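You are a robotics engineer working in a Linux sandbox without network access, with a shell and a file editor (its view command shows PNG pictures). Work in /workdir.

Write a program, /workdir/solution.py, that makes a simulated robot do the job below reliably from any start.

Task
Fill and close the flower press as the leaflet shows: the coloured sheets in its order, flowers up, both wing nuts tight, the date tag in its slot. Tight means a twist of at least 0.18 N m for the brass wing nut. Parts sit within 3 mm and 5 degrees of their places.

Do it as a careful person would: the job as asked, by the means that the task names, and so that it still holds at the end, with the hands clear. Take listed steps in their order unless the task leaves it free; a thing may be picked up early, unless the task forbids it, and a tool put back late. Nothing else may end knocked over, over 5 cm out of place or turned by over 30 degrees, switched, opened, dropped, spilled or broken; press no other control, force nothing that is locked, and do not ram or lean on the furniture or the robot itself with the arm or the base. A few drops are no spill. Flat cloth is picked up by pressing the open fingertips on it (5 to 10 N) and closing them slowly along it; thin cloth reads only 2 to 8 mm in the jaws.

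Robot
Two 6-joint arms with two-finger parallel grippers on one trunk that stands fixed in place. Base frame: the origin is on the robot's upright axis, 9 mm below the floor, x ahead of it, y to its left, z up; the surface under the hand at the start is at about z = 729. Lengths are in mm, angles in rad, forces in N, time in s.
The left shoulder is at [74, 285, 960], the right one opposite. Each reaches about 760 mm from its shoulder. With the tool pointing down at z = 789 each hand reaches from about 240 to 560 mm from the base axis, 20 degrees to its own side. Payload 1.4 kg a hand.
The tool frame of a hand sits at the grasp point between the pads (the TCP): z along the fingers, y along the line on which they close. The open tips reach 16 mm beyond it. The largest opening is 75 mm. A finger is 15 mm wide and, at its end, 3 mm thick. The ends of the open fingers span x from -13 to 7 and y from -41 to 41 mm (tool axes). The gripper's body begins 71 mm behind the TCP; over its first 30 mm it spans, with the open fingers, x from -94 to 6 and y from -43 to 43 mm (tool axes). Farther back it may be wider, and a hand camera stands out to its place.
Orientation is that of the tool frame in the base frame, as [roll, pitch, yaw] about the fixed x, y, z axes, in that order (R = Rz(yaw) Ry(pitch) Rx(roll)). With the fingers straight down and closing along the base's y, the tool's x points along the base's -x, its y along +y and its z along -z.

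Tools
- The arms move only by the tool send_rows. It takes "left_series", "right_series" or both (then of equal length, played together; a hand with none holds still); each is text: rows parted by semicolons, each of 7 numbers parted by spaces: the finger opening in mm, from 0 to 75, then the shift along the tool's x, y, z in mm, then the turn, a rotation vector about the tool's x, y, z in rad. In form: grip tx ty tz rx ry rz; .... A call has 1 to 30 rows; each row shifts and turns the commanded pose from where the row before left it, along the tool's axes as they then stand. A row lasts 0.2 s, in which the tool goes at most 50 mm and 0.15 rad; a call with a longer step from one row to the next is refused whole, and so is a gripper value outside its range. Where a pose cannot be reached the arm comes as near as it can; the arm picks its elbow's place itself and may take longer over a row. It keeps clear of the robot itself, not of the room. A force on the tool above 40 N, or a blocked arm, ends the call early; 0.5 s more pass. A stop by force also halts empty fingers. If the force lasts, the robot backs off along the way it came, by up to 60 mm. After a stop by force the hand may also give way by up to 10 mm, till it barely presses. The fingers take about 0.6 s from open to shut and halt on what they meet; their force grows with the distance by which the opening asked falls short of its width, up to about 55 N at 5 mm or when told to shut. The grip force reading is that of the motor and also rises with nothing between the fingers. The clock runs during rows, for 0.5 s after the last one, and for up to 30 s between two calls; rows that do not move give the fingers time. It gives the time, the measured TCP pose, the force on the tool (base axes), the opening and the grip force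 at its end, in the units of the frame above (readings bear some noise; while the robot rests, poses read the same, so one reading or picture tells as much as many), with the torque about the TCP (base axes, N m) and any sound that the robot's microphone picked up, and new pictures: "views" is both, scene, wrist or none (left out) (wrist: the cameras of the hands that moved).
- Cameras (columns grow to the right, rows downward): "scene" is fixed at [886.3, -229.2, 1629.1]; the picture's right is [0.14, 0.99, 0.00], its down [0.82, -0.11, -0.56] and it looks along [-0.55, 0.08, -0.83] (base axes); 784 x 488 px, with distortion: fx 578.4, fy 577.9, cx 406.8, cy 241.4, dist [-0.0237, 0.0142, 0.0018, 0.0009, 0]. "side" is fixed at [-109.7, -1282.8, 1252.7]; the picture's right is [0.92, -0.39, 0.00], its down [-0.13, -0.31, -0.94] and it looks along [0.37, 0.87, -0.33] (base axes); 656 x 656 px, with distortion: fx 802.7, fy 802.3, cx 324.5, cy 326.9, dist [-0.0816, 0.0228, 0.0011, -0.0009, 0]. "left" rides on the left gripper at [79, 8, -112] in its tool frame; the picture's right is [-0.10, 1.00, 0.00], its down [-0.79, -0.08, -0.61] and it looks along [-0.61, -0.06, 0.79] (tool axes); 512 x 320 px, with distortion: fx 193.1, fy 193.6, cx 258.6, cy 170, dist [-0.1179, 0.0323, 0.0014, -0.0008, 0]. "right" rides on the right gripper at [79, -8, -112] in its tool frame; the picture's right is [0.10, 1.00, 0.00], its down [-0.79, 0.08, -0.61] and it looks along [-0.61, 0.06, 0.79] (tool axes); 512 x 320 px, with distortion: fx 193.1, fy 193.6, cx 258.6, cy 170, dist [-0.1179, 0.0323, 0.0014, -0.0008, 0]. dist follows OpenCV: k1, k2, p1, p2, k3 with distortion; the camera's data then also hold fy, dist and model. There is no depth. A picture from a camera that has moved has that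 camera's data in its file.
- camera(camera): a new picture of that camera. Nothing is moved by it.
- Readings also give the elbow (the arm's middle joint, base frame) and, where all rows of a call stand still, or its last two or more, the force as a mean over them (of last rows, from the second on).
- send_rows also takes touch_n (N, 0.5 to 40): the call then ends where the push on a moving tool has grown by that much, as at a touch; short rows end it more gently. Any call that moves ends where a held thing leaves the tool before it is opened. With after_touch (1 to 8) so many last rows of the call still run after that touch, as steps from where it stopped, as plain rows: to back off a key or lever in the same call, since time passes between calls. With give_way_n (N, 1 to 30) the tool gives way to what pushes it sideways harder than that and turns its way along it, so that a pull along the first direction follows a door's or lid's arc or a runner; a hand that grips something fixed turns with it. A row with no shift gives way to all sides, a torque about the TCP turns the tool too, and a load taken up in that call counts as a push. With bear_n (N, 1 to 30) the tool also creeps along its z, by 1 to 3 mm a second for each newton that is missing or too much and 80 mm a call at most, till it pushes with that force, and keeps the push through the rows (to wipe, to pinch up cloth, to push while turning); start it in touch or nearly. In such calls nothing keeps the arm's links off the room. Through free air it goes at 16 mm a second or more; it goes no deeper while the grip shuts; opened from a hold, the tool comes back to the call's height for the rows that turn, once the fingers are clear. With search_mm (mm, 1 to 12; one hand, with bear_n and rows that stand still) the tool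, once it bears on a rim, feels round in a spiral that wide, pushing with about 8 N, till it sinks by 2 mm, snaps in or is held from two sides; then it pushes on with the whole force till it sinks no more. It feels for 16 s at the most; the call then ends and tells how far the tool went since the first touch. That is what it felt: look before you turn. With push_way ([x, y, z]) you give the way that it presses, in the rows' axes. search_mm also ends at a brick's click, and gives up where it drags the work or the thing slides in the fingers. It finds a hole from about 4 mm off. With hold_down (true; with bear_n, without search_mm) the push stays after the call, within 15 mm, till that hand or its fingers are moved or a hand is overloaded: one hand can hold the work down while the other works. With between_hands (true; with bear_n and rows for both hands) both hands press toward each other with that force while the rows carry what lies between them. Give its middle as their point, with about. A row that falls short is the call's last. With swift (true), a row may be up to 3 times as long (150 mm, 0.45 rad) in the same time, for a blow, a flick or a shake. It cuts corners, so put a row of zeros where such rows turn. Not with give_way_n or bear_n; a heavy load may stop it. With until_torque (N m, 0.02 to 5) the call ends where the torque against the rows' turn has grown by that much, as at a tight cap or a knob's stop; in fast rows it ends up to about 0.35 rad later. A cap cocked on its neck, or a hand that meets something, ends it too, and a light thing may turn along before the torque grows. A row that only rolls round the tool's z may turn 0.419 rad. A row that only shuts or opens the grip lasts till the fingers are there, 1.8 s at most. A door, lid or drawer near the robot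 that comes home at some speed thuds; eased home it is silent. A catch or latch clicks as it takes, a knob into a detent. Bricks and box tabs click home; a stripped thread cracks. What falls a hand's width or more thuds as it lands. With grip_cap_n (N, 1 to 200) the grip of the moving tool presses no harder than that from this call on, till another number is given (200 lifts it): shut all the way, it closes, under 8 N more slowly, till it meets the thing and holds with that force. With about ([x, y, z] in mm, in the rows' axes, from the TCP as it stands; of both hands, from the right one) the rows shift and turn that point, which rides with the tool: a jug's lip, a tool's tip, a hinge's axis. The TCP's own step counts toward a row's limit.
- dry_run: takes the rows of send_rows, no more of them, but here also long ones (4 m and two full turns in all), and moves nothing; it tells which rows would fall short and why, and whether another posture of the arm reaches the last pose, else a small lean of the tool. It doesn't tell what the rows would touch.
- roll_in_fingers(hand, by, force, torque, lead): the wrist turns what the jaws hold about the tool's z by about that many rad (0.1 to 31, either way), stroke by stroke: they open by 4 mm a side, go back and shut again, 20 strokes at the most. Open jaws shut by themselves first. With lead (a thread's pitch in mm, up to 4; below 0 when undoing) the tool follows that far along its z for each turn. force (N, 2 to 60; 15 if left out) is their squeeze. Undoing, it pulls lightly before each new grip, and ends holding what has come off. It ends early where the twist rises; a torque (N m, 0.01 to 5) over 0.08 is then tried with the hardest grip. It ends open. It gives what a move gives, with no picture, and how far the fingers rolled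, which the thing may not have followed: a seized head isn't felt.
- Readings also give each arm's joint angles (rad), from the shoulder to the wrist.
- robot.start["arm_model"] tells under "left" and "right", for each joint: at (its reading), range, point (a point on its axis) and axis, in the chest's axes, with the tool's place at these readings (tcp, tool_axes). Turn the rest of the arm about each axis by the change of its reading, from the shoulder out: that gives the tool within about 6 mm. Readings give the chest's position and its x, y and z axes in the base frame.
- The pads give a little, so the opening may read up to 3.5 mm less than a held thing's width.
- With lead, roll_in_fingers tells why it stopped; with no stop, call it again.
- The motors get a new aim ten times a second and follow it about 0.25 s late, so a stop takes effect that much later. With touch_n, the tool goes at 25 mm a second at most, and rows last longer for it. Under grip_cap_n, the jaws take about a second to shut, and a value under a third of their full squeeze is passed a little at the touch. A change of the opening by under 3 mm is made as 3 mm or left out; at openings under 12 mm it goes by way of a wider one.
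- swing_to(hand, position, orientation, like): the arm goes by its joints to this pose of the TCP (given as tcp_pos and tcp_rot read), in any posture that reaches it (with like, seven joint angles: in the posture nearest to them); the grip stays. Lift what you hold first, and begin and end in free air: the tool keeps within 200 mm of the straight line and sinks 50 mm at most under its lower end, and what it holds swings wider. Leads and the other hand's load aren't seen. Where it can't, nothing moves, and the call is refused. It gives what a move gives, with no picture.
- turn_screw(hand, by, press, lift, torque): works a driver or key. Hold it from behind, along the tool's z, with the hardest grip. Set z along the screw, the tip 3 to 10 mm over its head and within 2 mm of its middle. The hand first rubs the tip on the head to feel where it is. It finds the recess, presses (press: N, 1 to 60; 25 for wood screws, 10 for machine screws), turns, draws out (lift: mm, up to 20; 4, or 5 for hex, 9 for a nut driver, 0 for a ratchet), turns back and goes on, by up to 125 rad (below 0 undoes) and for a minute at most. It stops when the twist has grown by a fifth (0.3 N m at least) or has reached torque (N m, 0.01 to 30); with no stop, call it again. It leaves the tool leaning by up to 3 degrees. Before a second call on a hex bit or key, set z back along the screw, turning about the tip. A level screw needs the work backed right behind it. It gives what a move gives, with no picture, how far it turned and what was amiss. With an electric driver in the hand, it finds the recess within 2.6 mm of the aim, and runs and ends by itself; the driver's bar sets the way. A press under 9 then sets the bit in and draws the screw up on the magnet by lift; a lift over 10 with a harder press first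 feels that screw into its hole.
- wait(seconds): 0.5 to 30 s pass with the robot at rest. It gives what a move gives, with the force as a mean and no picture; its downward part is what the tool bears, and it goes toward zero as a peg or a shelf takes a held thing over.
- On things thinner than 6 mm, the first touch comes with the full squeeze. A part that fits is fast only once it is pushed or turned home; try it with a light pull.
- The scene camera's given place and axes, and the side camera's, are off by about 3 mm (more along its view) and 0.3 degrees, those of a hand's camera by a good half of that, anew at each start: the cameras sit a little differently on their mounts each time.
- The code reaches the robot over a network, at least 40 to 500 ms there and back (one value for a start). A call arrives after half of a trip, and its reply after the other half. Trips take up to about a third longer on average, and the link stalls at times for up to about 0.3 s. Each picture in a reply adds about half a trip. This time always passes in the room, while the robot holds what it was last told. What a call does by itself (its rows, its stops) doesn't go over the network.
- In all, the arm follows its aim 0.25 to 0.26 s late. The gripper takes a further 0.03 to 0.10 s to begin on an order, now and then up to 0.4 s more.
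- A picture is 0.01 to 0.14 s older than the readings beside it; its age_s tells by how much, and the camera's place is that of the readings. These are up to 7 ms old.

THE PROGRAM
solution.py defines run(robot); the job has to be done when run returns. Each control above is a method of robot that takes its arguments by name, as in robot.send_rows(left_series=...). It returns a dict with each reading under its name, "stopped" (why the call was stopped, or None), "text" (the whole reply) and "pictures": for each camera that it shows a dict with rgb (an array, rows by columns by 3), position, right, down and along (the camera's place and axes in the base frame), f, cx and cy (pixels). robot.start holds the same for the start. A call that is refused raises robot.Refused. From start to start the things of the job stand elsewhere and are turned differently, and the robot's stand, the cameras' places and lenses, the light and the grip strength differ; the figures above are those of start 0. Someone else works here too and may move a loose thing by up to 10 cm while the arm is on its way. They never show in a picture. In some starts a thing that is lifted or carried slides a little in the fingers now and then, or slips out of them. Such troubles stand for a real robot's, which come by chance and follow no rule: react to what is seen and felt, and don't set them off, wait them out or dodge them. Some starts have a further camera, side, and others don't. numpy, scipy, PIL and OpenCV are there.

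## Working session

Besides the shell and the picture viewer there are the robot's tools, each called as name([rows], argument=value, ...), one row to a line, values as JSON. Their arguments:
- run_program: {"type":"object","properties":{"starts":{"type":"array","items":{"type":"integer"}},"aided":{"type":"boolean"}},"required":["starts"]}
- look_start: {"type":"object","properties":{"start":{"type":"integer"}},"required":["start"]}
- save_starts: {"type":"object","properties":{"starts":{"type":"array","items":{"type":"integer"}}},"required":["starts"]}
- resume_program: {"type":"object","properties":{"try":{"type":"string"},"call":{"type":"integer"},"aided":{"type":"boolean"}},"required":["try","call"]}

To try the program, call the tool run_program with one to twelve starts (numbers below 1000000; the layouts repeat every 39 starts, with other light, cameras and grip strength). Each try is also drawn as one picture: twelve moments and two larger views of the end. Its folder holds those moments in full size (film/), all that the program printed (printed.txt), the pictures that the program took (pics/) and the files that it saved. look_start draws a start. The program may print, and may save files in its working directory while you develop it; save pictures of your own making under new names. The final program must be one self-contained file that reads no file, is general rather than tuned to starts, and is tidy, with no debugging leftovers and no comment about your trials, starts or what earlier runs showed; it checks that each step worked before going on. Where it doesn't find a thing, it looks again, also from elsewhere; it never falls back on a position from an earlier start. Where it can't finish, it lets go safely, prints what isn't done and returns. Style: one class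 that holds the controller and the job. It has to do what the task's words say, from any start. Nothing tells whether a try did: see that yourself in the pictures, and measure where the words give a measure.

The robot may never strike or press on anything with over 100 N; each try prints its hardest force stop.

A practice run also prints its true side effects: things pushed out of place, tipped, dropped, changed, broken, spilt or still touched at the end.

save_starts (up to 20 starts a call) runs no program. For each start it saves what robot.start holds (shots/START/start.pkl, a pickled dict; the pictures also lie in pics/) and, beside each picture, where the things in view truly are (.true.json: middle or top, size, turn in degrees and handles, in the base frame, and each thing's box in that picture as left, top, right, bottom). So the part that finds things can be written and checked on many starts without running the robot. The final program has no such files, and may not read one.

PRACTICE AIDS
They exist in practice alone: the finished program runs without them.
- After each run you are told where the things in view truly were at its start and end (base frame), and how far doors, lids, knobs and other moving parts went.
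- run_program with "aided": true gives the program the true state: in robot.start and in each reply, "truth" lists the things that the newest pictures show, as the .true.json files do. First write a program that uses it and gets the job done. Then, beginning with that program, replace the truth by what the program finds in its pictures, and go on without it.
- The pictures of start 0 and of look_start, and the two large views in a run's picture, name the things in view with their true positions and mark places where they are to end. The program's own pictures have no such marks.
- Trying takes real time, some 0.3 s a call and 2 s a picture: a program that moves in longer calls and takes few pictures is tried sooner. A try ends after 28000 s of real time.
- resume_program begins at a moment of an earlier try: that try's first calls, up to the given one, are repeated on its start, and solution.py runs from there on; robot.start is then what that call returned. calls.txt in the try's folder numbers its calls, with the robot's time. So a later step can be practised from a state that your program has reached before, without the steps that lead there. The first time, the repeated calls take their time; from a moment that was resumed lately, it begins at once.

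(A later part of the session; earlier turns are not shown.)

```bash
cd /workdir/dev; cat d.sh; cat hook.py; cat build.sh; cat zz.py; ./d.sh 036_214 680 725
```

```text
#!/bin/bash
# d.sh RUN_START from to [extra grep -v pattern]: compact log
d=/workdir/runs/${1/_/_start}
awk -v a=$2 -v b=$3 '$1>=a && $1<=b' $d/dbg.txt | grep -v "${4:-refit\|traces}" | sed -E 's/ t[0-9]+ +/ /; s/ inn \[[^]]*\]//; s/ tz-?[0-9.]+//; s/ step \[.*//; s/-0\.0/0/g; s/\.0\b//g' | cut -c1-130
import os, functools
_out = open('dbg.txt', 'w')
def _P(s, *a): print('%d t%.0f' % (s.robot.n + getattr(s, 'n0', 0), s.reply.get('t', 0)), *a, file=_out, flush=True)
def _f(v): return '[' + ' '.join('%.1f' % x for x in v) + ']'
def _tool(T):
    y, l, p = Rotation.from_matrix(T[:3, :3]).as_euler('ZXY', degrees=True); return _f(np.r_[T[:3, 3], y, wrap(180 - p, 360), -l])
def _wrap(name, after=None, before=None):
    f = getattr(FlowerPress, name)
    def g(s, *a, **k):
        if before: before(s, *a, **k)
        try: r = f(s, *a, **k)
        except RuntimeError as e: _P(s, '!!', name, e); raise
        except Exception as e:
            if type(e) is not LookupError and name in ('advance', 'stroke'): print('BUG', s.robot.n, traceback.format_exc()[-300:])
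            raise
        if after: after(s, r, *a, **k)
        return r
    setattr(FlowerPress, name, g)
def _state(s): return {k: v for k, v in vars(s).items() if k not in ('robot', 'reply', 'fixed', 'boxes')}
def _look(s, v, arm):
    _P(s, ' look', arm.name[0], _tool(v.tool), 'n%d %.2f' % (v.fit.found, v.fit.share), 'inn', _f(-v.fit.step[:3]), 'o%.1f' % arm.opening, 'F', _f(arm.force), 'tz%.2f' % arm.torque[2])
    pickle.dump((dict({k: x for k, x in vars(v).items() if k not in ('smooth', 'free')}, arm=arm.name, mount=arm.mount, hold=arm.hold), [(p.kind, p.colour, p.pose, p.state) for p in s.parts], s.stack_top), open('v%04d.pkl' % s.robot.n, 'wb'))
def _save(s, *a, **k):
    _P(s, '=====', a[0] if isinstance(a[0], str) else 'tighten'); pickle.dump(_state(s), open('s%04d.pkl' % (s.robot.n + getattr(s, 'n0', 0)), 'wb'))
_wrap('look', _look)
_wrap('refit', lambda s, r, p, v, sp, wide=False, least=0: _P(s, '   refit' + 'W' * wide, p.name, _f(g6(p.pose)), 'n%d %.2f' % (p.fit.found, p.fit.share), 'step', _f(np.r_[p.fit.step[:3], np.degrees(p.fit.step[3:])])) if np.ndim(sp) > 1 or sp[5] not in (.15, .2, .12) or wide else 0)
_wrap('advance', before=lambda s, p, *a: _save(s, p.name)); _wrap('tighten', before=_save)
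_wrap('approach', before=lambda s, p: _P(s, 'approach', p.arm.name, p.part.name, _tool(p.part.pose @ p.grasp), p.opening, getattr(p, 'step', '')))
_wrap('insert', before=lambda s, p, seat: _P(s, 'insert', _tool(p.over @ p.grasp)))
_wrap('shift', before=lambda s, a, st, *x, **k: _P(s, '  shift', _f(st)))
_wrap('set_grip', lambda s, r, a, o, *x: _P(s, '  grip', o, a.opening, s.reply[a.name + '_grasp_force'], 'tz%.2f' % a.torque[2]), lambda s, a, o, *x: _P(s, '  pre-open', _tool(s.where(a)), 'F', _f(a.force), 'T', a.torque) if o else 0)
_wrap('is_seated', lambda s, r, _, p, *a: _P(s, 'seated', r, _f(g6(p.pose))))
_wrap('sink', lambda s, r, a, o, d: _P(s, '  sunk', r, _f(ends_off(a.held, o).ravel()), 'F', _f(a.force)), lambda s, a, o, d: _P(s, '  sink', a.held.name, d, _f(ends_off(a.held, o).ravel())))
_wrap('find_wings', lambda s, r, p, v: _P(s, '  wings', _f(g6(p.pose))))
_wrap('stroke')
_wrap('find', before=lambda s, p, *a: _P(s, 'find', p.name))
_wrap('traces', lambda s, r, *a: _P(s, '  traces', *map(_f, r[:4])))
_wrap('recognise', lambda s, r, p, *a: _P(s, 'recognise', r, p.name, _f(g6(p.pose)), 'tilt %.0f' % np.degrees(tilt_of(p.pose))))

def _resume(robot, blob, n0):
    import base64, zlib
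    s = FlowerPress.__new__(FlowerPress); vars(s).update(pickle.loads(zlib.decompress(base64.b64decode(blob))))
    s.robot, s.reply, s.fixed, s.boxes, s.n0 = robot, robot.start, tray_edges(), tray_boxes(), 0
    for p in s.parts: vars(p).update({**vars(p), **vars(new_part(p.kind, p.colour, p.pose, p.state))})
    if not hasattr(s, 'todo'): s.todo = list(LEAFLET_ORDER[sum(p.state == 'placed' for p in s.parts) - 1:])
    FlowerPress.survey = lambda s: None
    return s
#!/bin/bash
cd /workdir
if [ "$1" = final ]; then cat src/[a-z]_*.py > solution.py; else cat src/[a-z]_*.py dev/rec.py "$@" > solution.py; fi
python3 -m py_compile solution.py && wc -l solution.py
# zz.py RUN kind r k n...: zoom on a part, raw and with overlay
from ov import *
a=sys.argv[1:];r,k=int(a[2]),int(a[3]);A=[];B=[]
for n in map(int,a[4:]):
    s,v=load(a[0],n);p=min((p for p in s.parts if p.kind==a[1]),key=lambda p:norm(p.pose[:3,3]-v.tool[:3,3]));c=project(v,carry(p.pose,(0,0,p.high[2]*.3)))
    B.append(draw(s,v,k,(*c,r)));s.fixed=s.fixed[:1];im=draw(s,v,k,(*c,r),[]);cv2.putText(im,str(n),(4,14),0,.5,(0,255,255),1);A.append(im)
mont(A+B,'/workdir/v/m.png',len(A))
680 grip 44 44.2 0
683 look r [-1.1 -79.7 95.8 94.3 11.9 -0.1] n197 0.94 o44.2 F [-3.8 0.4 1]
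685 look r [0.9 -79.7 77.9 94.1 11.9 0.3] n181 0.95 o44.2 F [-1.4 0.8 1.4]
685 wings [0.1 -77.6 57.3 0 0 93.1]
686 grip 0 29.4 58
696 pre-open [-1.8 -78.9 77.6 18 11.9 0] F [2.1 1.3 3.4] T [-0.19 05  0.36]
697 grip 44 44.2 0
697 shift [0 0 20]
699 look r [-3.9 -77.7 92.5 16 11.8 -0.2] n315 0.96 o44.2 F [0 -0.6 -1.7]
699 seated True [-0.1 -77.2 56.2 0 0 17.1]
699 ===== tighten
701 look r [1.7 76.2 97.3 139.5 11.4 0.4] n268 0.99 o44.2 F [-7.3 -3.1 0.7]
703 look r [0 75.1 77.6 138.5 12.2 -0.1] n245 0.99 o44.2 F [-1.1 -0.5 2]
705 look r [1.8 75.4 77.1 138.1 11.9 -0.1] n246 0.99 o44.2 F [-1 0.3 2.2]
705 !! find_wings the nut isn't between the fingers
705 !! stroke the nut isn't between the fingers
705 ===== nut
705 find nut
707 look r [-6.1 87.1 108.5 119.8 0.5 0] n286 0.99 o74.9 F [-0.3 1.2 1.3]
710 look r [4.8 68.4 108.4 -59.8 0.4 0.2] n249 0.99 o74.9 F [0.9 0.5 0.7]
710 recognise True nut [2.8 79.5 59.6 0.1 0.5 141.3] tilt 0
710 approach right nut [1.7 80.5 78.8 -38.7 0 0.4] 44.3 
712 look r [1.3 80.7 106.3 -38.6 0 0.5] n317 0.97 o43.9 F [1.3 1 1.7]
714 look r [-1.1 80.6 98 -43.1 0.1 0.3] n293 0.97 o43.9 F [-1.2 0.1 2.1]
714 shift [0 0 -19.2]
716 grip 0 29.9 16.4
717 pre-open [-3.5 -82.7 117.9 -22.7 -0.7 -0.3] F [-1.2 0.9 -1.9] T [ 0.03  0.01 01]
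718 grip 36.3 35.9 0
718 !! advance the right arm didn't finish a move (stopped in row 9 (right hand): the held thing left the tool; the commanded pose
718 ===== nut
718 find nut
720 look r [4.9 -87.7 124 -30.4 0.2 0.2] n299 0.91 o74.9 F [-1.8 0.2 1.9]
722 look r [-6.5 -74.6 122.4 120 0.1 0.2] n258 0.85 o74.9 F [-1.4 -0.3 2.5]
724 look r [-10.5 92.9 106.2 120.2 0.5 -0.4] n226 0.77 o74.9 F [-4 -2.5 1.1]
```

```bash
cd /workdir; wc -l src/*; cat src/g_job.py
```

```text
  132 src/a_geom.py
  229 src/b_vision.py
  284 src/c_kit.py
  286 src/d_ctrl.py
  300 src/e_look.py
  231 src/f_plan.py
  356 src/g_job.py
    4 src/z_run.py
 1822 total

    # ------------------------------------------------------------ handling

    def approach(self, plan):
        """Brings the fingers down to the planned grasp, following the part as the camera shows it."""
        arm, part, planned = plan.arm, plan.part, plan.part.pose
        view = self.travel(arm, raised(part.pose @ plan.grasp, 28), plan.opening)
        for attempt in range(6):
            hidden = len(self.edges_of(view, part)) < 20
            there = hidden or self.follow(part, view, np.multiply(SLIDING, 0.03 if part.kind == "tag" else 0.2), SLIDING)
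            if not there or norm(gap(part.pose, planned)[:3]) > 6:
                part.state = "lost"
                raise RuntimeError(f"the {part.name} isn't where it was")
            step = gap(part.pose @ plan.grasp, view.tool)
            if attempt and norm(step[:2]) < 0.8 + 0.3 * attempt:
                return self.shift(arm, (0, 0, step[2] - plan.press), 40)
            view = self.land(arm, raised(part.pose @ plan.grasp, min(part.high[2] + 9, 18)))
        raise RuntimeError(f"the {arm.name} hand doesn't settle over the {part.name}")

    def take(self, plan):
        arm, part = plan.arm, plan.part
        self.approach(plan)
        self.set_grip(arm, 0, GRIP_FORCE[part.kind])
        arm.held, arm.hold, arm.width, lay = part, plan.hold, min(plan.width, arm.opening + 2), part.pose
        arm.origin, part.state = (lay @ plan.grasp, corners_of(part)[:, 2].min()), "held"
        if arm.opening < 0.7 or (abs(arm.opening - plan.width) > min(4, 0.7 * plan.width) and not plan.rough):
            self.release(arm, plan.opening)
            raise RuntimeError(f"the fingers didn't close on the {part.name} as they should")
        if not plan.rough:
            slid = gap(inv(self.look(arm).tool) @ lay, arm.hold)
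            arm.hold = nudge(arm.hold, slid * (1, 0, 1, 0, 1, 0))
            self.shift(arm, (0, 0, 20), 50)
            self.watch(arm, self.look(arm))

    def release(self, arm, opening):
        self.part_with(arm)
        self.set_grip(arm, opening)
        self.shift(arm, (0, 0, 20), 60)

    def set_down(self, arm, frame):
        """Lowers the held part to a pose and lets go of it."""
        goal = frame @ inv(arm.hold)
        self.travel(arm, raised(goal, 25))
        view = self.land(arm, raised(goal, 12))
        self.shift(arm, (0, 0, gap(goal, view.tool)[2]), 30)
        self.release(arm, min(arm.opening + 10, 75))

    @staticmethod
    def lined_up(arm, tool, frame):
        """The tool pose near this one at which the held part has a pose; a slight tilt is let be."""
        step = gap(frame, tool @ arm.hold)
        step[3:5] *= norm(step[3:5]) > 0.025
        return nudge(tool @ arm.hold, step) @ inv(arm.hold)

    def press_shift(self, view):
        """How the closed press sits in its cradle, where it has a little play."""
        for part in self.parts:
            if part.kind == "top" and part.state == "placed":
                self.refit(part, [view], np.multiply(SLIDING, 0.1))
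                return flat(*part.pose[:2, 3], 0, wrap(yaw_of(part.pose), np.pi))
        return np.eye(4)

    def sink(self, arm, over, depth):
        """Lowers the held part to a depth under a pose. Returns whether it went most of the way; a
        washer or a nut has to do so freely, as it may tip over the stud's end instead."""
        free = arm.force[2] + 4
        for _ in range(2):
            self.shift(arm, (0, 0, -depth - ends_off(arm.held, over)[:, 2].max()), 7)
            self.watch(arm, self.look(arm))
            if arm.held.colour == "brass" and arm.force[2] > max(free, 4):
                return False
            sunk = ends_off(arm.held, over)[:, 2].max() < -0.6 * depth
            if sunk or arm.force[2] > 7:
                break
        return sunk

    def insert(self, plan, seat):
        """Lines the held part up over the studs or the slot, lowers it there and lets go."""
        arm, part, planned = plan.arm, plan.part, plan.over @ inv(plan.hold)
        depth = 6.5 if part.kind == "nut" else 8.5  # A nut stays clear of the thread while it may be drawn back.
        tool, unseen_slides = self.lined_up(arm, planned, plan.over), [4, -8]
        view = self.travel(arm, raised(tool, 14))
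        self.watch(arm, view)
        over = self.press_shift(view) @ plan.over
        for attempt in range(14):
            tool = self.lined_up(arm, tool, over)
            askew = norm(gap(tool, planned)[3:]) > (0.15 if part.kind == "nut" else 0.35)
            if askew or self.margin(arm, raised(tool, 4), arm.opening) < 0 or not self.clear(raised(tool, -depth), arm.opening):
                break
            view = self.land(arm, raised(tool, 4.5))
            self.watch(arm, view)
            over = self.press_shift(view) @ plan.over
            if abs(ends_off(part, over)[:, :2]).max() < LEEWAY[part.kind] + 0.05 * attempt:
                if self.sink(arm, over, depth):
                    return self.lower(plan, seat)
                if part.kind == "tag" and arm.force[2] > 7:
                    # Seen edge on, the tag doesn't show how far it has slid down; the touch does.
                    arm.hold = inv(self.where(arm)) @ at_height(part.pose, min(part.pose[2, 3], over[2, 3]))
                self.shift(arm, (0, 0, 20), 40)
                if part.colour == "brass":
                    if not unseen_slides:
                        break
                    arm.hold = nudge(arm.hold, unseen_slides.pop(0) * unit(gap(arm.hold, arm.mount)[:3] * (1, 0, 1)))
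                self.watch(arm, self.look(arm))
        raise RuntimeError(f"the {part.name} doesn't go in")

    def lower(self, plan, seat):
        """Leads the part on toward its seat as far as the fingers have room, and lets go."""
        arm, tool = plan.arm, self.where(plan.arm)
        drops = np.arange(gap(seat, plan.part.pose)[2], 0, 1.0)
        drop = next((z for z in drops if self.margin(arm, raised(tool, z), plan.opening) > 0
                     and all(self.clear(raised(tool, z - 1), gape) for gape in (arm.opening, plan.opening))), 0)
        arm.origin = None
        self.shift(arm, (0, 0, drop), 40)
        self.release(arm, plan.opening)

    def drag(self, plan):
        """Slides a part most of the way, and then by what the camera shows to be left."""
        arm, part, way = plan.arm, plan.part, unit(plan.step)
        self.approach(plan)
        end, part.state = nudge(part.pose @ plan.grasp, plan.step), "lost"
        self.shift(arm, plan.step - 6 * way, 40)
        part.pose = plan.over
        self.shift(arm, way * np.clip(gap(end, self.look(arm).tool)[:3] @ way, 0, 15))
        self.shift(arm, (0, 0, 25), 60)

    def place(self, part, seat, views=()):
        """Counts a part as placed if it lies on its seat, and returns whether it does."""
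        step = gap(part.pose, seat)
        askew = abs(wrap(yaw_of(part.pose), np.pi)) * (part.kind not in ("washer", "nut"))
        if norm(step[:2]) > 3 or abs(step[2]) > 3.5 or max(tilt_of(part.pose), askew) > rad(4):
            return False
        part.pose, part.state = flat(*seat[:3, 3], yaw_of(part.pose)), "placed"
        self.refit(part, views, np.multiply(SLIDING, 0.1))
        return True

    def is_seated(self, views, part, seat):
        """Whether these views show the part on its seat."""
        before = part.pose, part.state
        part.pose, part.state = flat(*seat[:3, 3], yaw_of(part.pose)), "held"
        plate = part.kind in PLATES
        spread = (1, 1, 2, 0.03, 0.03, 0.03) if plate else (0.6, 0.6, 2, 0.02, 0.02, 0.1)
        if not plate or PLATE_COLOURS[colour_on(views[0], part.pose, part.high[2]).argmax()] == part.colour:
            if self.refit(part, views, spread) and self.place(part, seat, views):
                return True
        part.pose, part.state = before
        return False

    def recover(self, part, trouble):
        part.mishaps += 1
        if part.mishaps > 8:
            raise LookupError(trouble)
        print(f"Trying again: {trouble}.")
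        self.let_go()

    def let_go(self):
        """Puts back what a hand still holds, unless it is already on the press."""
        for arm in self.arms:
            if arm.held and arm.origin is not None and arm.opening > 0.5 * arm.width:
                tool, level = arm.origin
                sunk = level - corners_of(arm.held, tool @ arm.hold)[:, 2].min()
                with suppress(RuntimeError):
                    self.set_down(arm, raised(tool @ arm.hold, max(sunk, 0) + 0.5))
            if arm.held:
                points = np.vstack([corners_of(arm.held, arm.hold), hand_points(round(arm.opening))[0]])
                with suppress(RuntimeError):
                    self.shift(arm, (0, 0, min(0, 3 - self.room(carry(self.where(arm), points), most=150).min())), touch_n=4)
            if arm.held:
                with suppress(RuntimeError):
                    self.release(arm, min(arm.opening + 10, 75))

    # ------------------------------------------------------------ tightening

    def find_wings(self, nut, view):
        """Sees how far a nut on its stud has turned and sunk."""
        expected, found = nut.pose, []
        for turn in rad(np.arange(0, 180, 20)):
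            nut.pose = expected @ flat(0, 0, 0, turn)
            found.append((self.refit(nut, [view], (0.1, 0.1, 0.5, 1e-3, 1e-3, 0.15)) - 0.15 * (turn > 0), nut.pose))
        share, nut.pose = max(found, key=lambda fit: fit[0])
        if not share:
            nut.state = "lost"
            raise RuntimeError("the nut isn't between the fingers")

    def stroke(self, nut):
        """Takes a nut by its wings and turns it by up to half a turn. Returns the arm if it has got tight."""
        arm, grasp, first, last = self.plan_stroke(nut)
        nut.pose = flat(*nut.pose[:3, 3], first)
        self.travel(arm, raised(nut.pose @ grasp, 18), WINGS_OPEN)
        for _ in range(3):
            view = self.land(arm, nut.pose @ grasp)
            if norm(gap(nut.pose @ grasp, view.tool)[:3]) < 2:
                break
        self.find_wings(nut, view)
        if abs(wrap(yaw_of(nut.pose) - first)) > 0.3:
            return None
        self.set_grip(arm, 0)
        place, hold, stopped = nut.pose[:3, 3] - (0, 0, 1), inv(self.where(arm)) @ nut.pose, None
        aim = lambda yaw: nudge(self.reading_for(arm, flat(*place, yaw) @ grasp), arm.lead)
        try:
            if abs(arm.opening - 29.5) < 3:
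                yaws = np.linspace(first, last, int((first - last) / 0.13) + 2)
                stopped = self.send(arm, [aim(yaw) for yaw in yaws[1:]], until_torque=0.15)
            yaw = first - wrap(first - yaw_of(self.where(arm) @ inv(grasp)) - 1) - 1
            stopped = stopped and "torque" in stopped
            while stopped and arm.torque[2] < TIGHT_READING and yaw > last:
                yaw -= 0.06
                self.go(arm, [aim(yaw)] * 3)
            sunk = THREAD_PITCH * (first - yaw) / (2 * np.pi)
            nut.pose = flat(*nut.pose[:3, 3] - (0, 0, sunk), yaw_of(self.where(arm) @ hold))
            return arm if stopped and arm.torque[2] >= TIGHT_READING else None
        finally:
            self.set_grip(arm, WINGS_OPEN)

    def tighten(self, nut):
        """Screws a nut down stroke by stroke, till it sits on its washer and bears the twist."""
        stud = flat(0, np.sign(nut.pose[1, 3]) * STUD_Y, THREAD_START)
        for _ in range(70):
            self.install(nut, stud)
            try:
                arm = self.stroke(nut)
                if arm:
                    self.shift(arm, (0, 0, 20), 60)
                    if self.is_seated([self.look(arm)], nut, at_height(nut.pose, self.stack_top + SIZES["washer"][2])):
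                        return
            except MISHAPS as trouble:
                self.recover(nut, trouble)
        raise LookupError("the nut doesn't get tight")

    # ------------------------------------------------------------ the job

    def look_round(self, arm):
        """Views of a hand's half of the tray, from which it learns its true place and its camera's."""
        views = []
        for _ in range(3):
            for x, y, z, yaw, grip in ((-60, 230, 190, 0, 75), (-30, 245, 125, 70, 40), (-70, 80, 125, 0, 10)):
                tools = [hand_down((x, y * arm.side, z), rad(yaw) * arm.side)]
                tools += [nudge(tools[0], k * (self.shoulder(arm) - tools[0][:3, 3])[:2]) for k in (0.1, 0.2, 0.3, -0.2)]
                with suppress(RuntimeError):
                    views.append(self.travel(arm, max(tools, key=lambda tool: self.can_work(arm, tool, 75)), grip))
            if len(views) > 2 and views[-1].sure and self.calibrate(arm, views):
                return [view for view in views if view.sure]
        raise LookupError(f"the {arm.name} camera doesn't show the tray and the fingers")

    def survey(self):
        """Finds the tray, the true places of the hands and their cameras, and all parts."""
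        pictures = self.robot.start["pictures"]
        for _ in range(3):
            tray, merit = max((find_tray(pictures[name], TABLE_HEIGHT) for name in self.fixed_cameras),
                              key=lambda found: found[1])
            if merit:
                break
            for arm in self.arms:
                self.park(arm)
            pictures = {name: self.robot.camera(camera=name)["pictures"][name] for name in self.fixed_cameras}
        else:
            raise LookupError("the tray is nowhere to be seen")
        self.tray = tray
        self.parts = [new_part("base", "wood", np.eye(4), "placed"), new_part("tag", "red", flat(PEG_X, 0, 0))]
        self.parts += [new_part("washer", "brass", flat(PEG_X, y, 9)) for y in (55, -55)]
        overviews = [view_of(pictures[name]) for name in self.fixed_cameras]
        for view in overviews:
            view.pose = inv(tray) @ view.pose
            balance(view)
        self.parts += name_plates(overviews)
        views = [view for arm in self.arms[::-1] for view in self.look_round(arm)]
        self.parts[4:] = name_plates(views)
        for part in self.parts[1:]:
            if not self.refit(part, views, np.multiply(SLIDING, 0.003)):
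                part.state = "lost"
        self.parts += [new_part("nut", "brass", np.eye(4), "lost") for _ in range(2)]
        for part in self.parts:
            if part.state == "lost":
                with suppress(LookupError):  # It may be under a plate, and is looked for again in its turn.
                    self.find(part, views)

    def advance(self, part, seat, mouth):
        """Takes a part one step nearer to its seat: into reach, upright, or onto the seat."""
        if part.state == "lost":
            self.find(part)
            on_thread = part.kind == "nut" and self.stack_top < part.pose[2, 3] < THREAD_START
            if self.place(part, at_height(seat, part.pose[2, 3]) if on_thread else seat):
                return
        plate = part.kind in PLATES
        plan = self.plan_fitting(part, seat, mouth, 3.9 if plate else 2 if part.kind == "nut" else np.inf)
        if part.kind == "nut" and not part.relaid and (part.mishaps or abs(part.pose[2, 3]) > 1):
            plan = None
        if not plan and plate:
            detour = self.plan_drag(part, seat, mouth)
            if detour:
                return self.drag(detour)
            plan = self.plan_fitting(part, seat, mouth)
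        if not plan and not (part.relaid and tilt_of(part.pose) < 0.1):
            detour = self.plan_relay(part, seat, mouth)
            if detour:
                self.take(detour)
                part.relaid = True
                return self.set_down(detour.arm, detour.over)
        plan = plan or self.plan_fitting(part, seat, mouth)
        if not plan:
            detour = self.plan_freeing(part)
            if detour:
                return self.drag(detour)
            part.state, part.relaid = "lost", False
            raise RuntimeError(f"no hand can take the {part.name} as it lies")
        self.take(plan)
        self.insert(plan, seat)
        # One view doesn't show a washer caught on its stud, or the tag leaning; the tag is found anew.
        sides = self.close_views(carry(seat, part.high * (0, 0, 1)), (60, 100), 2)
        if part.kind == "washer":
            self.is_seated(list(sides), part, seat)
        elif part.kind != "tag":
            any(self.is_seated([view], part, seat) for view in chain([self.look(plan.arm)], sides))

    def install(self, part, seat, mouth=STUD_TOP):
        for _ in range(20):
            if part.state == "placed":
                return
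            try:
                self.advance(part, seat, mouth)
            except MISHAPS as trouble:
                self.recover(part, trouble)
        raise LookupError(f"the {part.name} can't be put in its place")

    def do_step(self, name, y):
        """Does one of the leaflet's steps; a washer or a nut goes on the stud at y."""
        free = [part for part in self.parts if part.name == name and part.state != "placed"]
        part = min(free, key=lambda p: p.pose[0, 3] if p.kind in PLATES else -p.pose[1, 3] * y)
        if part.kind in PLATES:
            self.install(part, flat(0, 0, self.stack_top))
            self.stack_top += part.high[2]
        elif part.kind == "washer":
            self.install(part, flat(0, y, self.stack_top))
        elif part.kind == "nut":
            # The second nut presses the stack further, so the first one is tried again after it.
            earlier = [nut for nut in self.parts if nut.kind == "nut" and nut.state == "placed"]
            self.install(part, flat(0, y, THREAD_START))
            for nut in [part] + earlier:
                self.tighten(nut)
        else:
            self.install(part, flat(0, 0, self.stack_top - SLOT_DEPTH), self.stack_top)

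    def run(self):
        troubles = *MISHAPS, LookupError, self.robot.Refused
        try:
            self.survey()
            while self.todo:
                self.do_step(self.todo[0], STUD_Y * (1 if len(self.todo) % 2 else -1))
                self.todo.pop(0)
        except troubles as trouble:
            print(f"Stopped: {trouble}. Not done: {', '.join(self.todo)}.")
        with suppress(*troubles):
            self.let_go()
        for arm in self.arms:
            with suppress(*troubles):
                self.park(arm)
```

```bash
cd /workdir/dev; ./d.sh 036_214 699 710 traces; python3 zz.py 036_214 nut 50 3 701 703 705 707 710
```

```text
699 look r [-3.9 -77.7 92.5 16 11.8 -0.2] n315 0.96 o44.2 F [0 -0.6 -1.7]
699 refit nut [-0.2 -77.3 56.2 -0.1 0.5 17] n34 0.68
699 refit nut [-0.1 -77.2 56.2 0 0 17.1] n33 0.66
699 seated True [-0.1 -77.2 56.2 0 0 17.1]
699 ===== tighten
701 look r [1.7 76.2 97.3 139.5 11.4 0.4] n268 0.99 o44.2 F [-7.3 -3.1 0.7]
703 look r [0 75.1 77.6 138.5 12.2 -0.1] n245 0.99 o44.2 F [-1.1 -0.5 2]
705 look r [1.8 75.4 77.1 138.1 11.9 -0.1] n246 0.99 o44.2 F [-1 0.3 2.2]
705 !! find_wings the nut isn't between the fingers
705 !! stroke the nut isn't between the fingers
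705 ===== nut
705 find nut
707 look r [-6.1 87.1 108.5 119.8 0.5 0] n286 0.99 o74.9 F [-0.3 1.2 1.3]
710 look r [4.8 68.4 108.4 -59.8 0.4 0.2] n249 0.99 o74.9 F [0.9 0.5 0.7]
710 recognise True nut [2.8 79.5 59.6 0.1 0.5 141.3] tilt 0
710 approach right nut [1.7 80.5 78.8 -38.7 0 0.4] 44.3 
```

View /workdir/v/m.png

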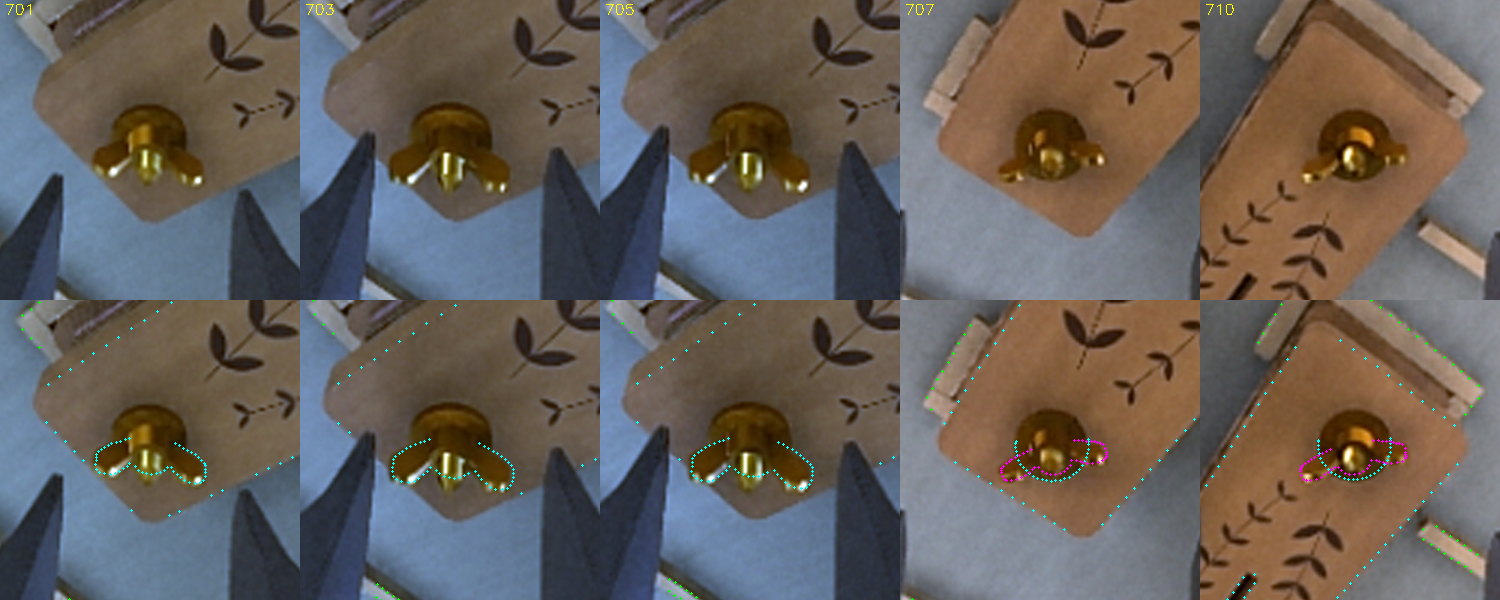

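```bash
cd /workdir; cat src/e_look.py
```

```text
    # ------------------------------------------------------------ looking

    def in_view(self, view, edges, but=None):
        """Those of the edges that nothing hides."""
        for frame, box in ((np.eye(4), TAG_HOLDER), (inv(self.tray) @ self.chest, BEAM + [[-6], [6]])):
            edges = edges[~hidden_by(view.pose[:3, 3], edges[:, :3], frame, *box)]
        for part in self.parts:
            if part is not but and part.state != "lost" and len(edges):
                margin = (3, 3, 2) if part.state == "held" else (5, 2, 0) if part.state == "placed" else (2, 2, 0)
                edges = edges[~hidden_by(view.pose[:3, 3], edges[:, :3], part.pose,
                                         part.low - margin + (0, 0, 0.3), part.high + margin)]
        return edges

    def edges_of(self, view, part):
        if len(part.edges):
            return self.in_view(view, carry_edges(part.pose, part.edges), part)
        pieces = part.pieces
        if part.kind == "tag":
            spine = np.outer(np.arange(0, 20, 0.5), (0, 0, 1))
            sunk = spine[np.argmax(self.room(carry(part.pose, spine), part) > 0.3), 2]
            pieces = [np.maximum(pieces[0], (-np.inf, -np.inf, sunk))]
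        return self.in_view(view, outline(view, part.pose, pieces, part.colour), part)

    def landmarks(self, view):
        still = [part for part in self.parts if part.state in ("loose", "placed") and len(part.edges)]
        return [(view, np.vstack([self.in_view(view, self.fixed)] + [self.edges_of(view, part) for part in still]))]

    def place_view(self, arm, view):
        view.tool = self.where(arm)
        view.pose = view.tool @ arm.mount
        if arm.held:
            arm.held.pose = view.tool @ arm.hold

    def look(self, arm):
        """Takes a picture with a hand's camera and corrects the hand's pose by it."""
        view = view_of(self.robot.camera(camera=arm.name)["pictures"][arm.name])
        arm.read, view.opening = view.pose @ inv(arm.told_mount), arm.opening
        self.place_view(arm, view)
        blank_hand(view, view.tool, arm.opening, 7 if arm.mount is arm.told_mount else 2)
        arm.grey = balance(view, self.in_view(view, bare_tray()), arm.grey)
        terms = self.error_map(arm, arm.joints)
        doubt = terms @ arm.doubt @ terms.T
        sights, pivot = self.landmarks(view), view.tool[:3, 3]
        fit = fit_edges(sights, pivot, 9 * doubt)
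        if fit.share < 0.8:
            wide = doubt + np.diag([3, 3, 3, 0.015, 0.015, 0.015]) ** 2
            start = best_start(sights, pivot, self.random.multivariate_normal(np.zeros(6), wide, 8000), 60)
            other = fit_edges(sights, pivot, 9 * wide, (10, 6, 4, 2.5, 2, 2), start)
            fit = other if other.share > fit.share + 0.15 else fit
        view.fit, view.sure = fit, fit.share > 0.65 and fit.found > 30
        if view.sure:
            noise = fit.covariance + np.diag([0.1, 0.1, 0.15, 0.001, 0.001, 0.0005]) ** 2
            gain = arm.doubt @ terms.T @ inv(doubt + noise)
            arm.error = arm.error + gain @ gap(inv(fit.motion) @ view.tool, view.tool)
            arm.doubt = arm.doubt - gain @ terms @ arm.doubt
            self.place_view(arm, view)
        return view

    def overviews(self):
        """Views of the fixed cameras, with the arms out of the way."""
        for arm in self.arms:
            self.park(arm)
        for name in self.fixed_cameras:
            view = view_of(self.robot.camera(camera=name)["pictures"][name])
            view.pose = inv(self.tray) @ view.pose
            balance(view)
            fit = fit_edges(self.landmarks(view), np.zeros(3), (5, 5, 5, 0.005, 0.005, 0.005))
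            view.pose = inv(fit.motion) @ view.pose
            yield view

    def calibrate(self, arm, views):
        """Finds how the camera sits on the hand from the fingers' outline. Returns whether it could."""
        sights = [(SimpleNamespace(**{**vars(view), "pose": arm.mount, "free": np.ones_like(view.free)}),
                   finger_edges(view.opening)) for view in views]
        fit = fit_edges(sights, np.zeros(3), (2, 2, 2, 1e-4, 1e-4, 1e-4), (8, 6, 4, 2.5, 2, 2))
        if fit.share < 0.3:
            return False
        arm.mount = inv(fit.motion) @ arm.mount
        arm.error[6:9] += fit.step[:3]
        return True

    def refit(self, part, views, spread, wide=False, least=0.6):
        """Moves a part onto its edges in the views, if enough of them are there. Returns their
        share, or else 0."""
        before, start = part.pose, np.zeros(6)
        spread = np.diag(np.square(spread)) if np.ndim(spread) == 1 else spread
        for reaches in ((5, 3.5, 2.5, 2), (2, 2))[:2 if wide else 1]:
            sights, pivot = [(view, self.edges_of(view, part)) for view in views], middle_of(part)
            if wide and part.pose is before:
                start = best_start(sights, pivot, self.random.multivariate_normal(start, spread, 4000), 40)
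            fit, start = fit_edges(sights, pivot, spread, reaches, start), np.zeros(6)
            part.pose = fit.motion @ part.pose
        part.fit = fit
        if fit.share > (0.42 if part.kind == "nut" else least) and fit.found > 8:
            return fit.share
        part.pose = before
        return 0

    def follow(self, part, view, steady, loose):
        """Refits a part within the steady spread, or within the loose one where that fits far better."""
        expected = part.pose
        near = self.refit(part, [view], steady, least=0.35 if part.state == "held" else 0.6), part.pose
        part.pose = expected
        far = self.refit(part, [view], loose, wide=True) - {"tag": 0.3, "nut": 0.2}.get(part.kind, 0.12), part.pose
        share, part.pose = max(near, far, key=lambda fit: fit[0])
        return share > 0

    def watch(self, arm, view):
        """Checks that the hand still has its part, and follows the part if it has slid in the fingers."""
        part, axes = arm.held, np.kron(np.eye(2), view.tool[:3, :3])
        if arm.opening < 0.5 * arm.width:
            raise RuntimeError(f"the {part.name} slipped out of the fingers")
        axes[:3, 3:] = np.cross(view.tool[:3, :3].T, middle_of(part) - carry(view.tool, (0, 0, 10))).T
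        if part.colour == "brass":  # So small a part doesn't show a slide along the line of sight.
            axes[:3, 0] = unit(np.cross(axes[:3, 1], middle_of(part) - view.pose[:3, 3]))
            axes[:3, 2] = np.cross(axes[:3, 0], axes[:3, 1])
        spread = lambda *sizes: axes @ np.diag(np.square(sizes)) @ axes.T
        loose = {"nut": (2.5, 0.6, 0.5, 0.15, 0.2, 0.05), "washer": (2.5, 0.4, 0.1, 0.02, 0.15, 0.02)}.get(
            part.kind, (4, 0.4, 4, 0.02, 0.15, 0.02))
        if part.kind == "tag":
            self.refit(part, [view], spread(2.5, 0.05, 0.01, 0.001, 0.01, 0.002), wide=True)
        elif not self.follow(part, view, spread(0.12, 0.2, 0.15, 0.003, 0.01, 0.01), spread(*loose)) and part.kind in PLATES:
            raise RuntimeError(f"the {part.name} doesn't lie in the fingers as it should")
        arm.hold = inv(view.tool) @ part.pose

    # ------------------------------------------------------------ finding the parts

    def marks(self, view, part):
        """How much each pixel speaks for the part, from -1 to 1; 0 where known things could mislead."""
        rest = SimpleNamespace(**{**vars(view), "free": view.free.copy()})
        for other in sorted(self.parts, key=lambda other: other.pose[2, 3]):
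            if other is part or other.state == "lost":
                continue
            if other.colour == part.colour:
                blank(rest, corners_of(other), 1)
            elif len(other.edges):
                if part.kind not in PLATES:
                    blank(rest, corners_of(other), 4)
                if part.kind in PLATES or other.colour == "wood":
                    face = box_points(other.high * (-1, -1, 1) + (4, 4, 0), other.high - (4, 4, 0), 20)
                    cv2.fillConvexPoly(rest.free, hull_of(view, carry(other.pose, face)), 1)
        for box in self.boxes[self.boxes[:, 1, 2] > RAIL_TOP]:
            blank(rest, box_points(*box, 99), 1)
        pixels = np.indices(view.free.shape)[::-1].reshape(2, -1).T
        over_table = on_level(view, pixels, TABLE)[:, 0].reshape(view.free.shape) > TABLE_NEAR + 2
        alike = brassiness(view.smooth) if part.colour == "brass" else likeness(view.smooth, part.colour)
        if part.kind == "tag":
            alike = np.maximum(alike, binary_fill_holes(alike > 0.5))
        return (2 * alike - 1) * rest.free * view.free * over_table

    def traces(self, view, part):
        """Places on the table that show the part's colour over about its size, the likeliest first."""
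        count, labels, stats, centres = cv2.connectedComponentsWithStats((self.marks(view, part) > 0).astype(np.uint8))
        pure = likeness(view.smooth, part.colour, 0.85 if part.colour == "brass" else 0.55) > 0.7
        found = []
        for area, centre, core in list(zip(stats[:, cv2.CC_STAT_AREA], centres, np.bincount(labels[pure], minlength=count)))[1:]:
            if area < 6 or core < 0.1 * area:
                continue
            ray = np.linspace(*(on_level(view, centre, z)[0] for z in (STUD_TOP, TABLE)), 50)
            size = area * (norm(ray[-10] - view.pose[:3, 3]) / view.focal[0]) ** 2 / np.sort(SIZES[part.kind])[1:].prod()
            place = ray[np.argmax(self.room(ray, part) < 5)]
            on_leaflet = place[2] > 5 and carry(inv(LEAFLET), place)[0] > -6
            if 0.08 < size < 4 and min(box_distance(place, *area) for area in WORK_AREAS) < 0 and not on_leaflet:
                found.append((abs(np.log(size / 0.7)) - 3 * core / area, place))
        return [place for _, place in sorted(found, key=lambda trace: trace[0])]

    def viewpoints(self, place, distances, count):
        """An arm and some poses of it, well apart, from which its camera sees a place."""
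        for arm in sorted(self.arms, key=lambda arm: norm(self.shoulder(arm) - place)):
            way = lambda tool: unit((tool @ arm.mount)[:3, 3] - place)
            apart = lambda a, b: min(norm(way(a) - way(b)), 0.7)
            options, chosen = [], []
            for yaw, pitch, y, z in product(range(-120, 121, 30), (0, 25, -25, 45), (0, 60, -60, 140, -140), distances):
                tool = hand_down(place, rad(yaw), rad(pitch)) @ pose((-40 if y else -10, -y, -z))
                grazing = 25 * max(0.7 - way(tool)[2], 0)
                options.append((z / 40 + abs(pitch) / 25 + abs(y) / 45 + grazing + self.random.uniform(0, 0.8), tool))
            for _ in range(count):
                options.sort(key=lambda option: option[0] - sum(8 * apart(option[1], tool) for tool in chosen))
                chosen += islice((tool for _, tool in options if tool[2, 3] > place[2] + 40 and self.can_work(arm, tool, 75)
                                  and self.clear(raised(tool, -8), 75)
                                  and len(self.in_view(SimpleNamespace(pose=tool @ arm.mount), place[None]))), 1)
            if chosen:
                return arm, chosen
        return None, []

    def silhouette_poses(self, part, views, place):
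        """Poses near a place at which the part covers its colour in the views, and a measure of that."""
        size, centred = norm(part.high - part.low), pose(-(part.low + part.high) / 2)
        windows = [window(view, self.marks(view, part), place, size) for view in views]
        score = lambda frame: np.mean([covered(*seen, frame, part.pieces) for seen in windows])
        turns = [turn for turn in Rotation.random(1200, random_state=0).as_matrix() if part.kind not in PLATES or turn[2, 2] > 0.6]
        frames, lying = [], pose(turn=(0, np.pi / 2 * (part.kind == "tag"), 0))
        for _ in range(2):
            level = max((flat(*place, yaw) @ lying @ centred for yaw in rad(np.arange(0, 360, 10))), key=score)
            for frame in [level] + sorted((pose(place, turn) @ centred for turn in turns), key=score)[-5:]:
                best, spread = score(frame), np.r_[[size / 10] * 3, [0.25 * (frame is not level)] * 2, 0.25]
                for scale in np.geomspace(1, 0.1, 200):
                    other = nudge(frame @ inv(centred), self.random.normal(0, spread * scale)) @ centred
                    best, frame = max((best, frame), (score(other), other), key=lambda guess: guess[0])
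                frames.append(frame)
            place = (max(frames, key=score) @ inv(centred))[:3, 3]
        return frames, score

    def likely_poses(self, part):
        """Poses, with their spreads, at which it is enough to find a part's edges."""
        if part.kind == "tag":
            yaw = np.pi * (part.pose[0, 0] < 0)
            return [(flat(PEG_X, 0, 0, yaw), IN_SLOT), (flat(0, 0, self.stack_top - SLOT_DEPTH, yaw), IN_SLOT)]
        if part.kind in PLATES and abs(part.pose[2, 3] - RAIL_TOP) < 4:
            return [(flat(*part.pose[:2, 3], RAIL_TOP, yaw_of(part.pose)), np.multiply(SLIDING, 1.5))]
        return []

    def recognise(self, part, views, place):
        """Finds the part's pose where it is likely, or else near a place: first by its silhouette
        and then by its edges."""
        before, found = part.pose, []
        for frame, spread in self.likely_poses(part):
            part.pose = frame
            if norm(middle_of(part) - place) < 45 and self.refit(part, views, spread, wide=True, least=0.8):
                part.state = "loose"
                return True
        frames, score = self.silhouette_poses(part, views, place)
        flip = about((part.low + part.high) / 2, (0, 0, 0, np.pi, 0, 0))
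        for part.pose in frames + [frame @ flip for frame in frames if part.kind == "tag"]:
            if part.kind not in PLATES:
                self.ground(part, views)
            level = slope_of(part) < 0.01
            spread = np.r_[3, 3, 3 if part.kind in PLATES else 0.7, [0.01 if level else 0.2] * 2, 0.2]
            if [self.refit(part, views, spread) for _ in range(2)][-1] and self.ground(part, views):
                share = self.refit(part, views, spread * (1, 1, 0.1, 1, 1, 1) * 0.6)
                found.append((np.sqrt(share) * score(part.pose) * (1.1 if level else 1), part.pose))
        merit, frame = max(found, key=lambda guess: guess[0], default=(0, before))
        if merit < 15:
            part.pose = before
            return False
        if part.kind in PLATES + ("washer",) and frame[2, 2] < 0:
            frame = frame @ flip
        part.pose = min((frame, frame @ flat(0, 0, 0, np.pi)), key=lambda twin: norm(gap(twin, before)[3:]))
        part.state = "loose"
        self.bed(part, views)
        return True

    def ground(self, part, views):
        """Slides a part along the line of sight till it touches something. Returns whether it does."""
        away = unit(middle_of(part) - np.mean([view.pose[:3, 3] for view in views], 0))
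        for slide in np.arange(-4, 7, 0.5):
            frame = nudge(part.pose, away * slide)
            room = self.room(carry(frame, part.skin), part).min()
            if room < 0.2:
                part.pose = frame if slide > -4 else part.pose
                return room > -3.5
        return False

    def bed(self, part, views):
        """Sets a part that lies about level exactly onto what bears it."""
        body = box_points(part.pieces[0].min(0), part.pieces[0].max(0), 5)
        level = about(middle_of(part), np.r_[0, 0, 0, np.cross(facing(part), (0, 0, 1))]) @ part.pose
        foot = middle_of(part) + (carry(level, body) - middle_of(part)) * (0.7, 0.7, 1)
        drop = next((z for z in np.arange(3, -3, -0.1) if self.room(foot + (0, 0, z), part).min() <= 0), 3)
        if drop < 3 and slope_of(part) < (0.03 if part.kind in PLATES else 0.12):
            part.pose = raised(level, drop)
            self.refit(part, views, SLIDING)

    def close_views(self, place, distances, count):
        arm, tools = self.viewpoints(place, distances, count)
        for tool in tools:
            with suppress(RuntimeError):
                yield self.travel(arm, tool, 75)

    def examine(self, part, place):
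        """Looks for a part at a place from two sides, and from a third unless it is seen to lie
        level. Returns the nearest place that shows its colour."""
        sides = self.close_views(place, (90, 130) if part.kind in PLATES else (45, 80, 120), 3)
        views = list(islice(sides, 2))
        for more in chain([[]], ([view] for view in sides)):
            views += more
            traces = [trace for view in views for trace in self.traces(view, part)]
            trace = min(traces, key=lambda trace: norm(trace - place), default=place)
            if not traces or norm(trace - place) > 50 or (self.recognise(part, views, trace) and slope_of(part) < 0.01):
                break
        return trace

    def find(self, part, views=()):
        """Looks for a part where these views hint at it, or else at its last place; then everywhere."""
        part.state, tried = "lost", []
        places = (np.array([x, y, 10.0]) for x, y in product((-140, 110), (-130, -270, 130, 270)))
        everywhere = (view for place in places for view in self.close_views(place, (110, 150), 2))
        hints = (place for view in chain(views, self.overviews(), everywhere) for place in self.traces(view, part)[:3])
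        fall = np.linspace(middle_of(part), np.r_[middle_of(part)[:2], TABLE], 60)
        for place in chain([] if views else [fall[np.argmax(self.room(fall) < 5)]], hints):
            for _ in range(3):
                if sum(weight for other, weight in tried if norm(place - other) < 15) >= 1:
                    break
                trace = self.examine(part, place)
                if part.state != "lost":
                    return
                tried.append((place, 0.4 if 0 < norm(trace - place) < 15 else 1))
                place = trace
        raise LookupError(f"the {part.name} is nowhere to be seen")
```

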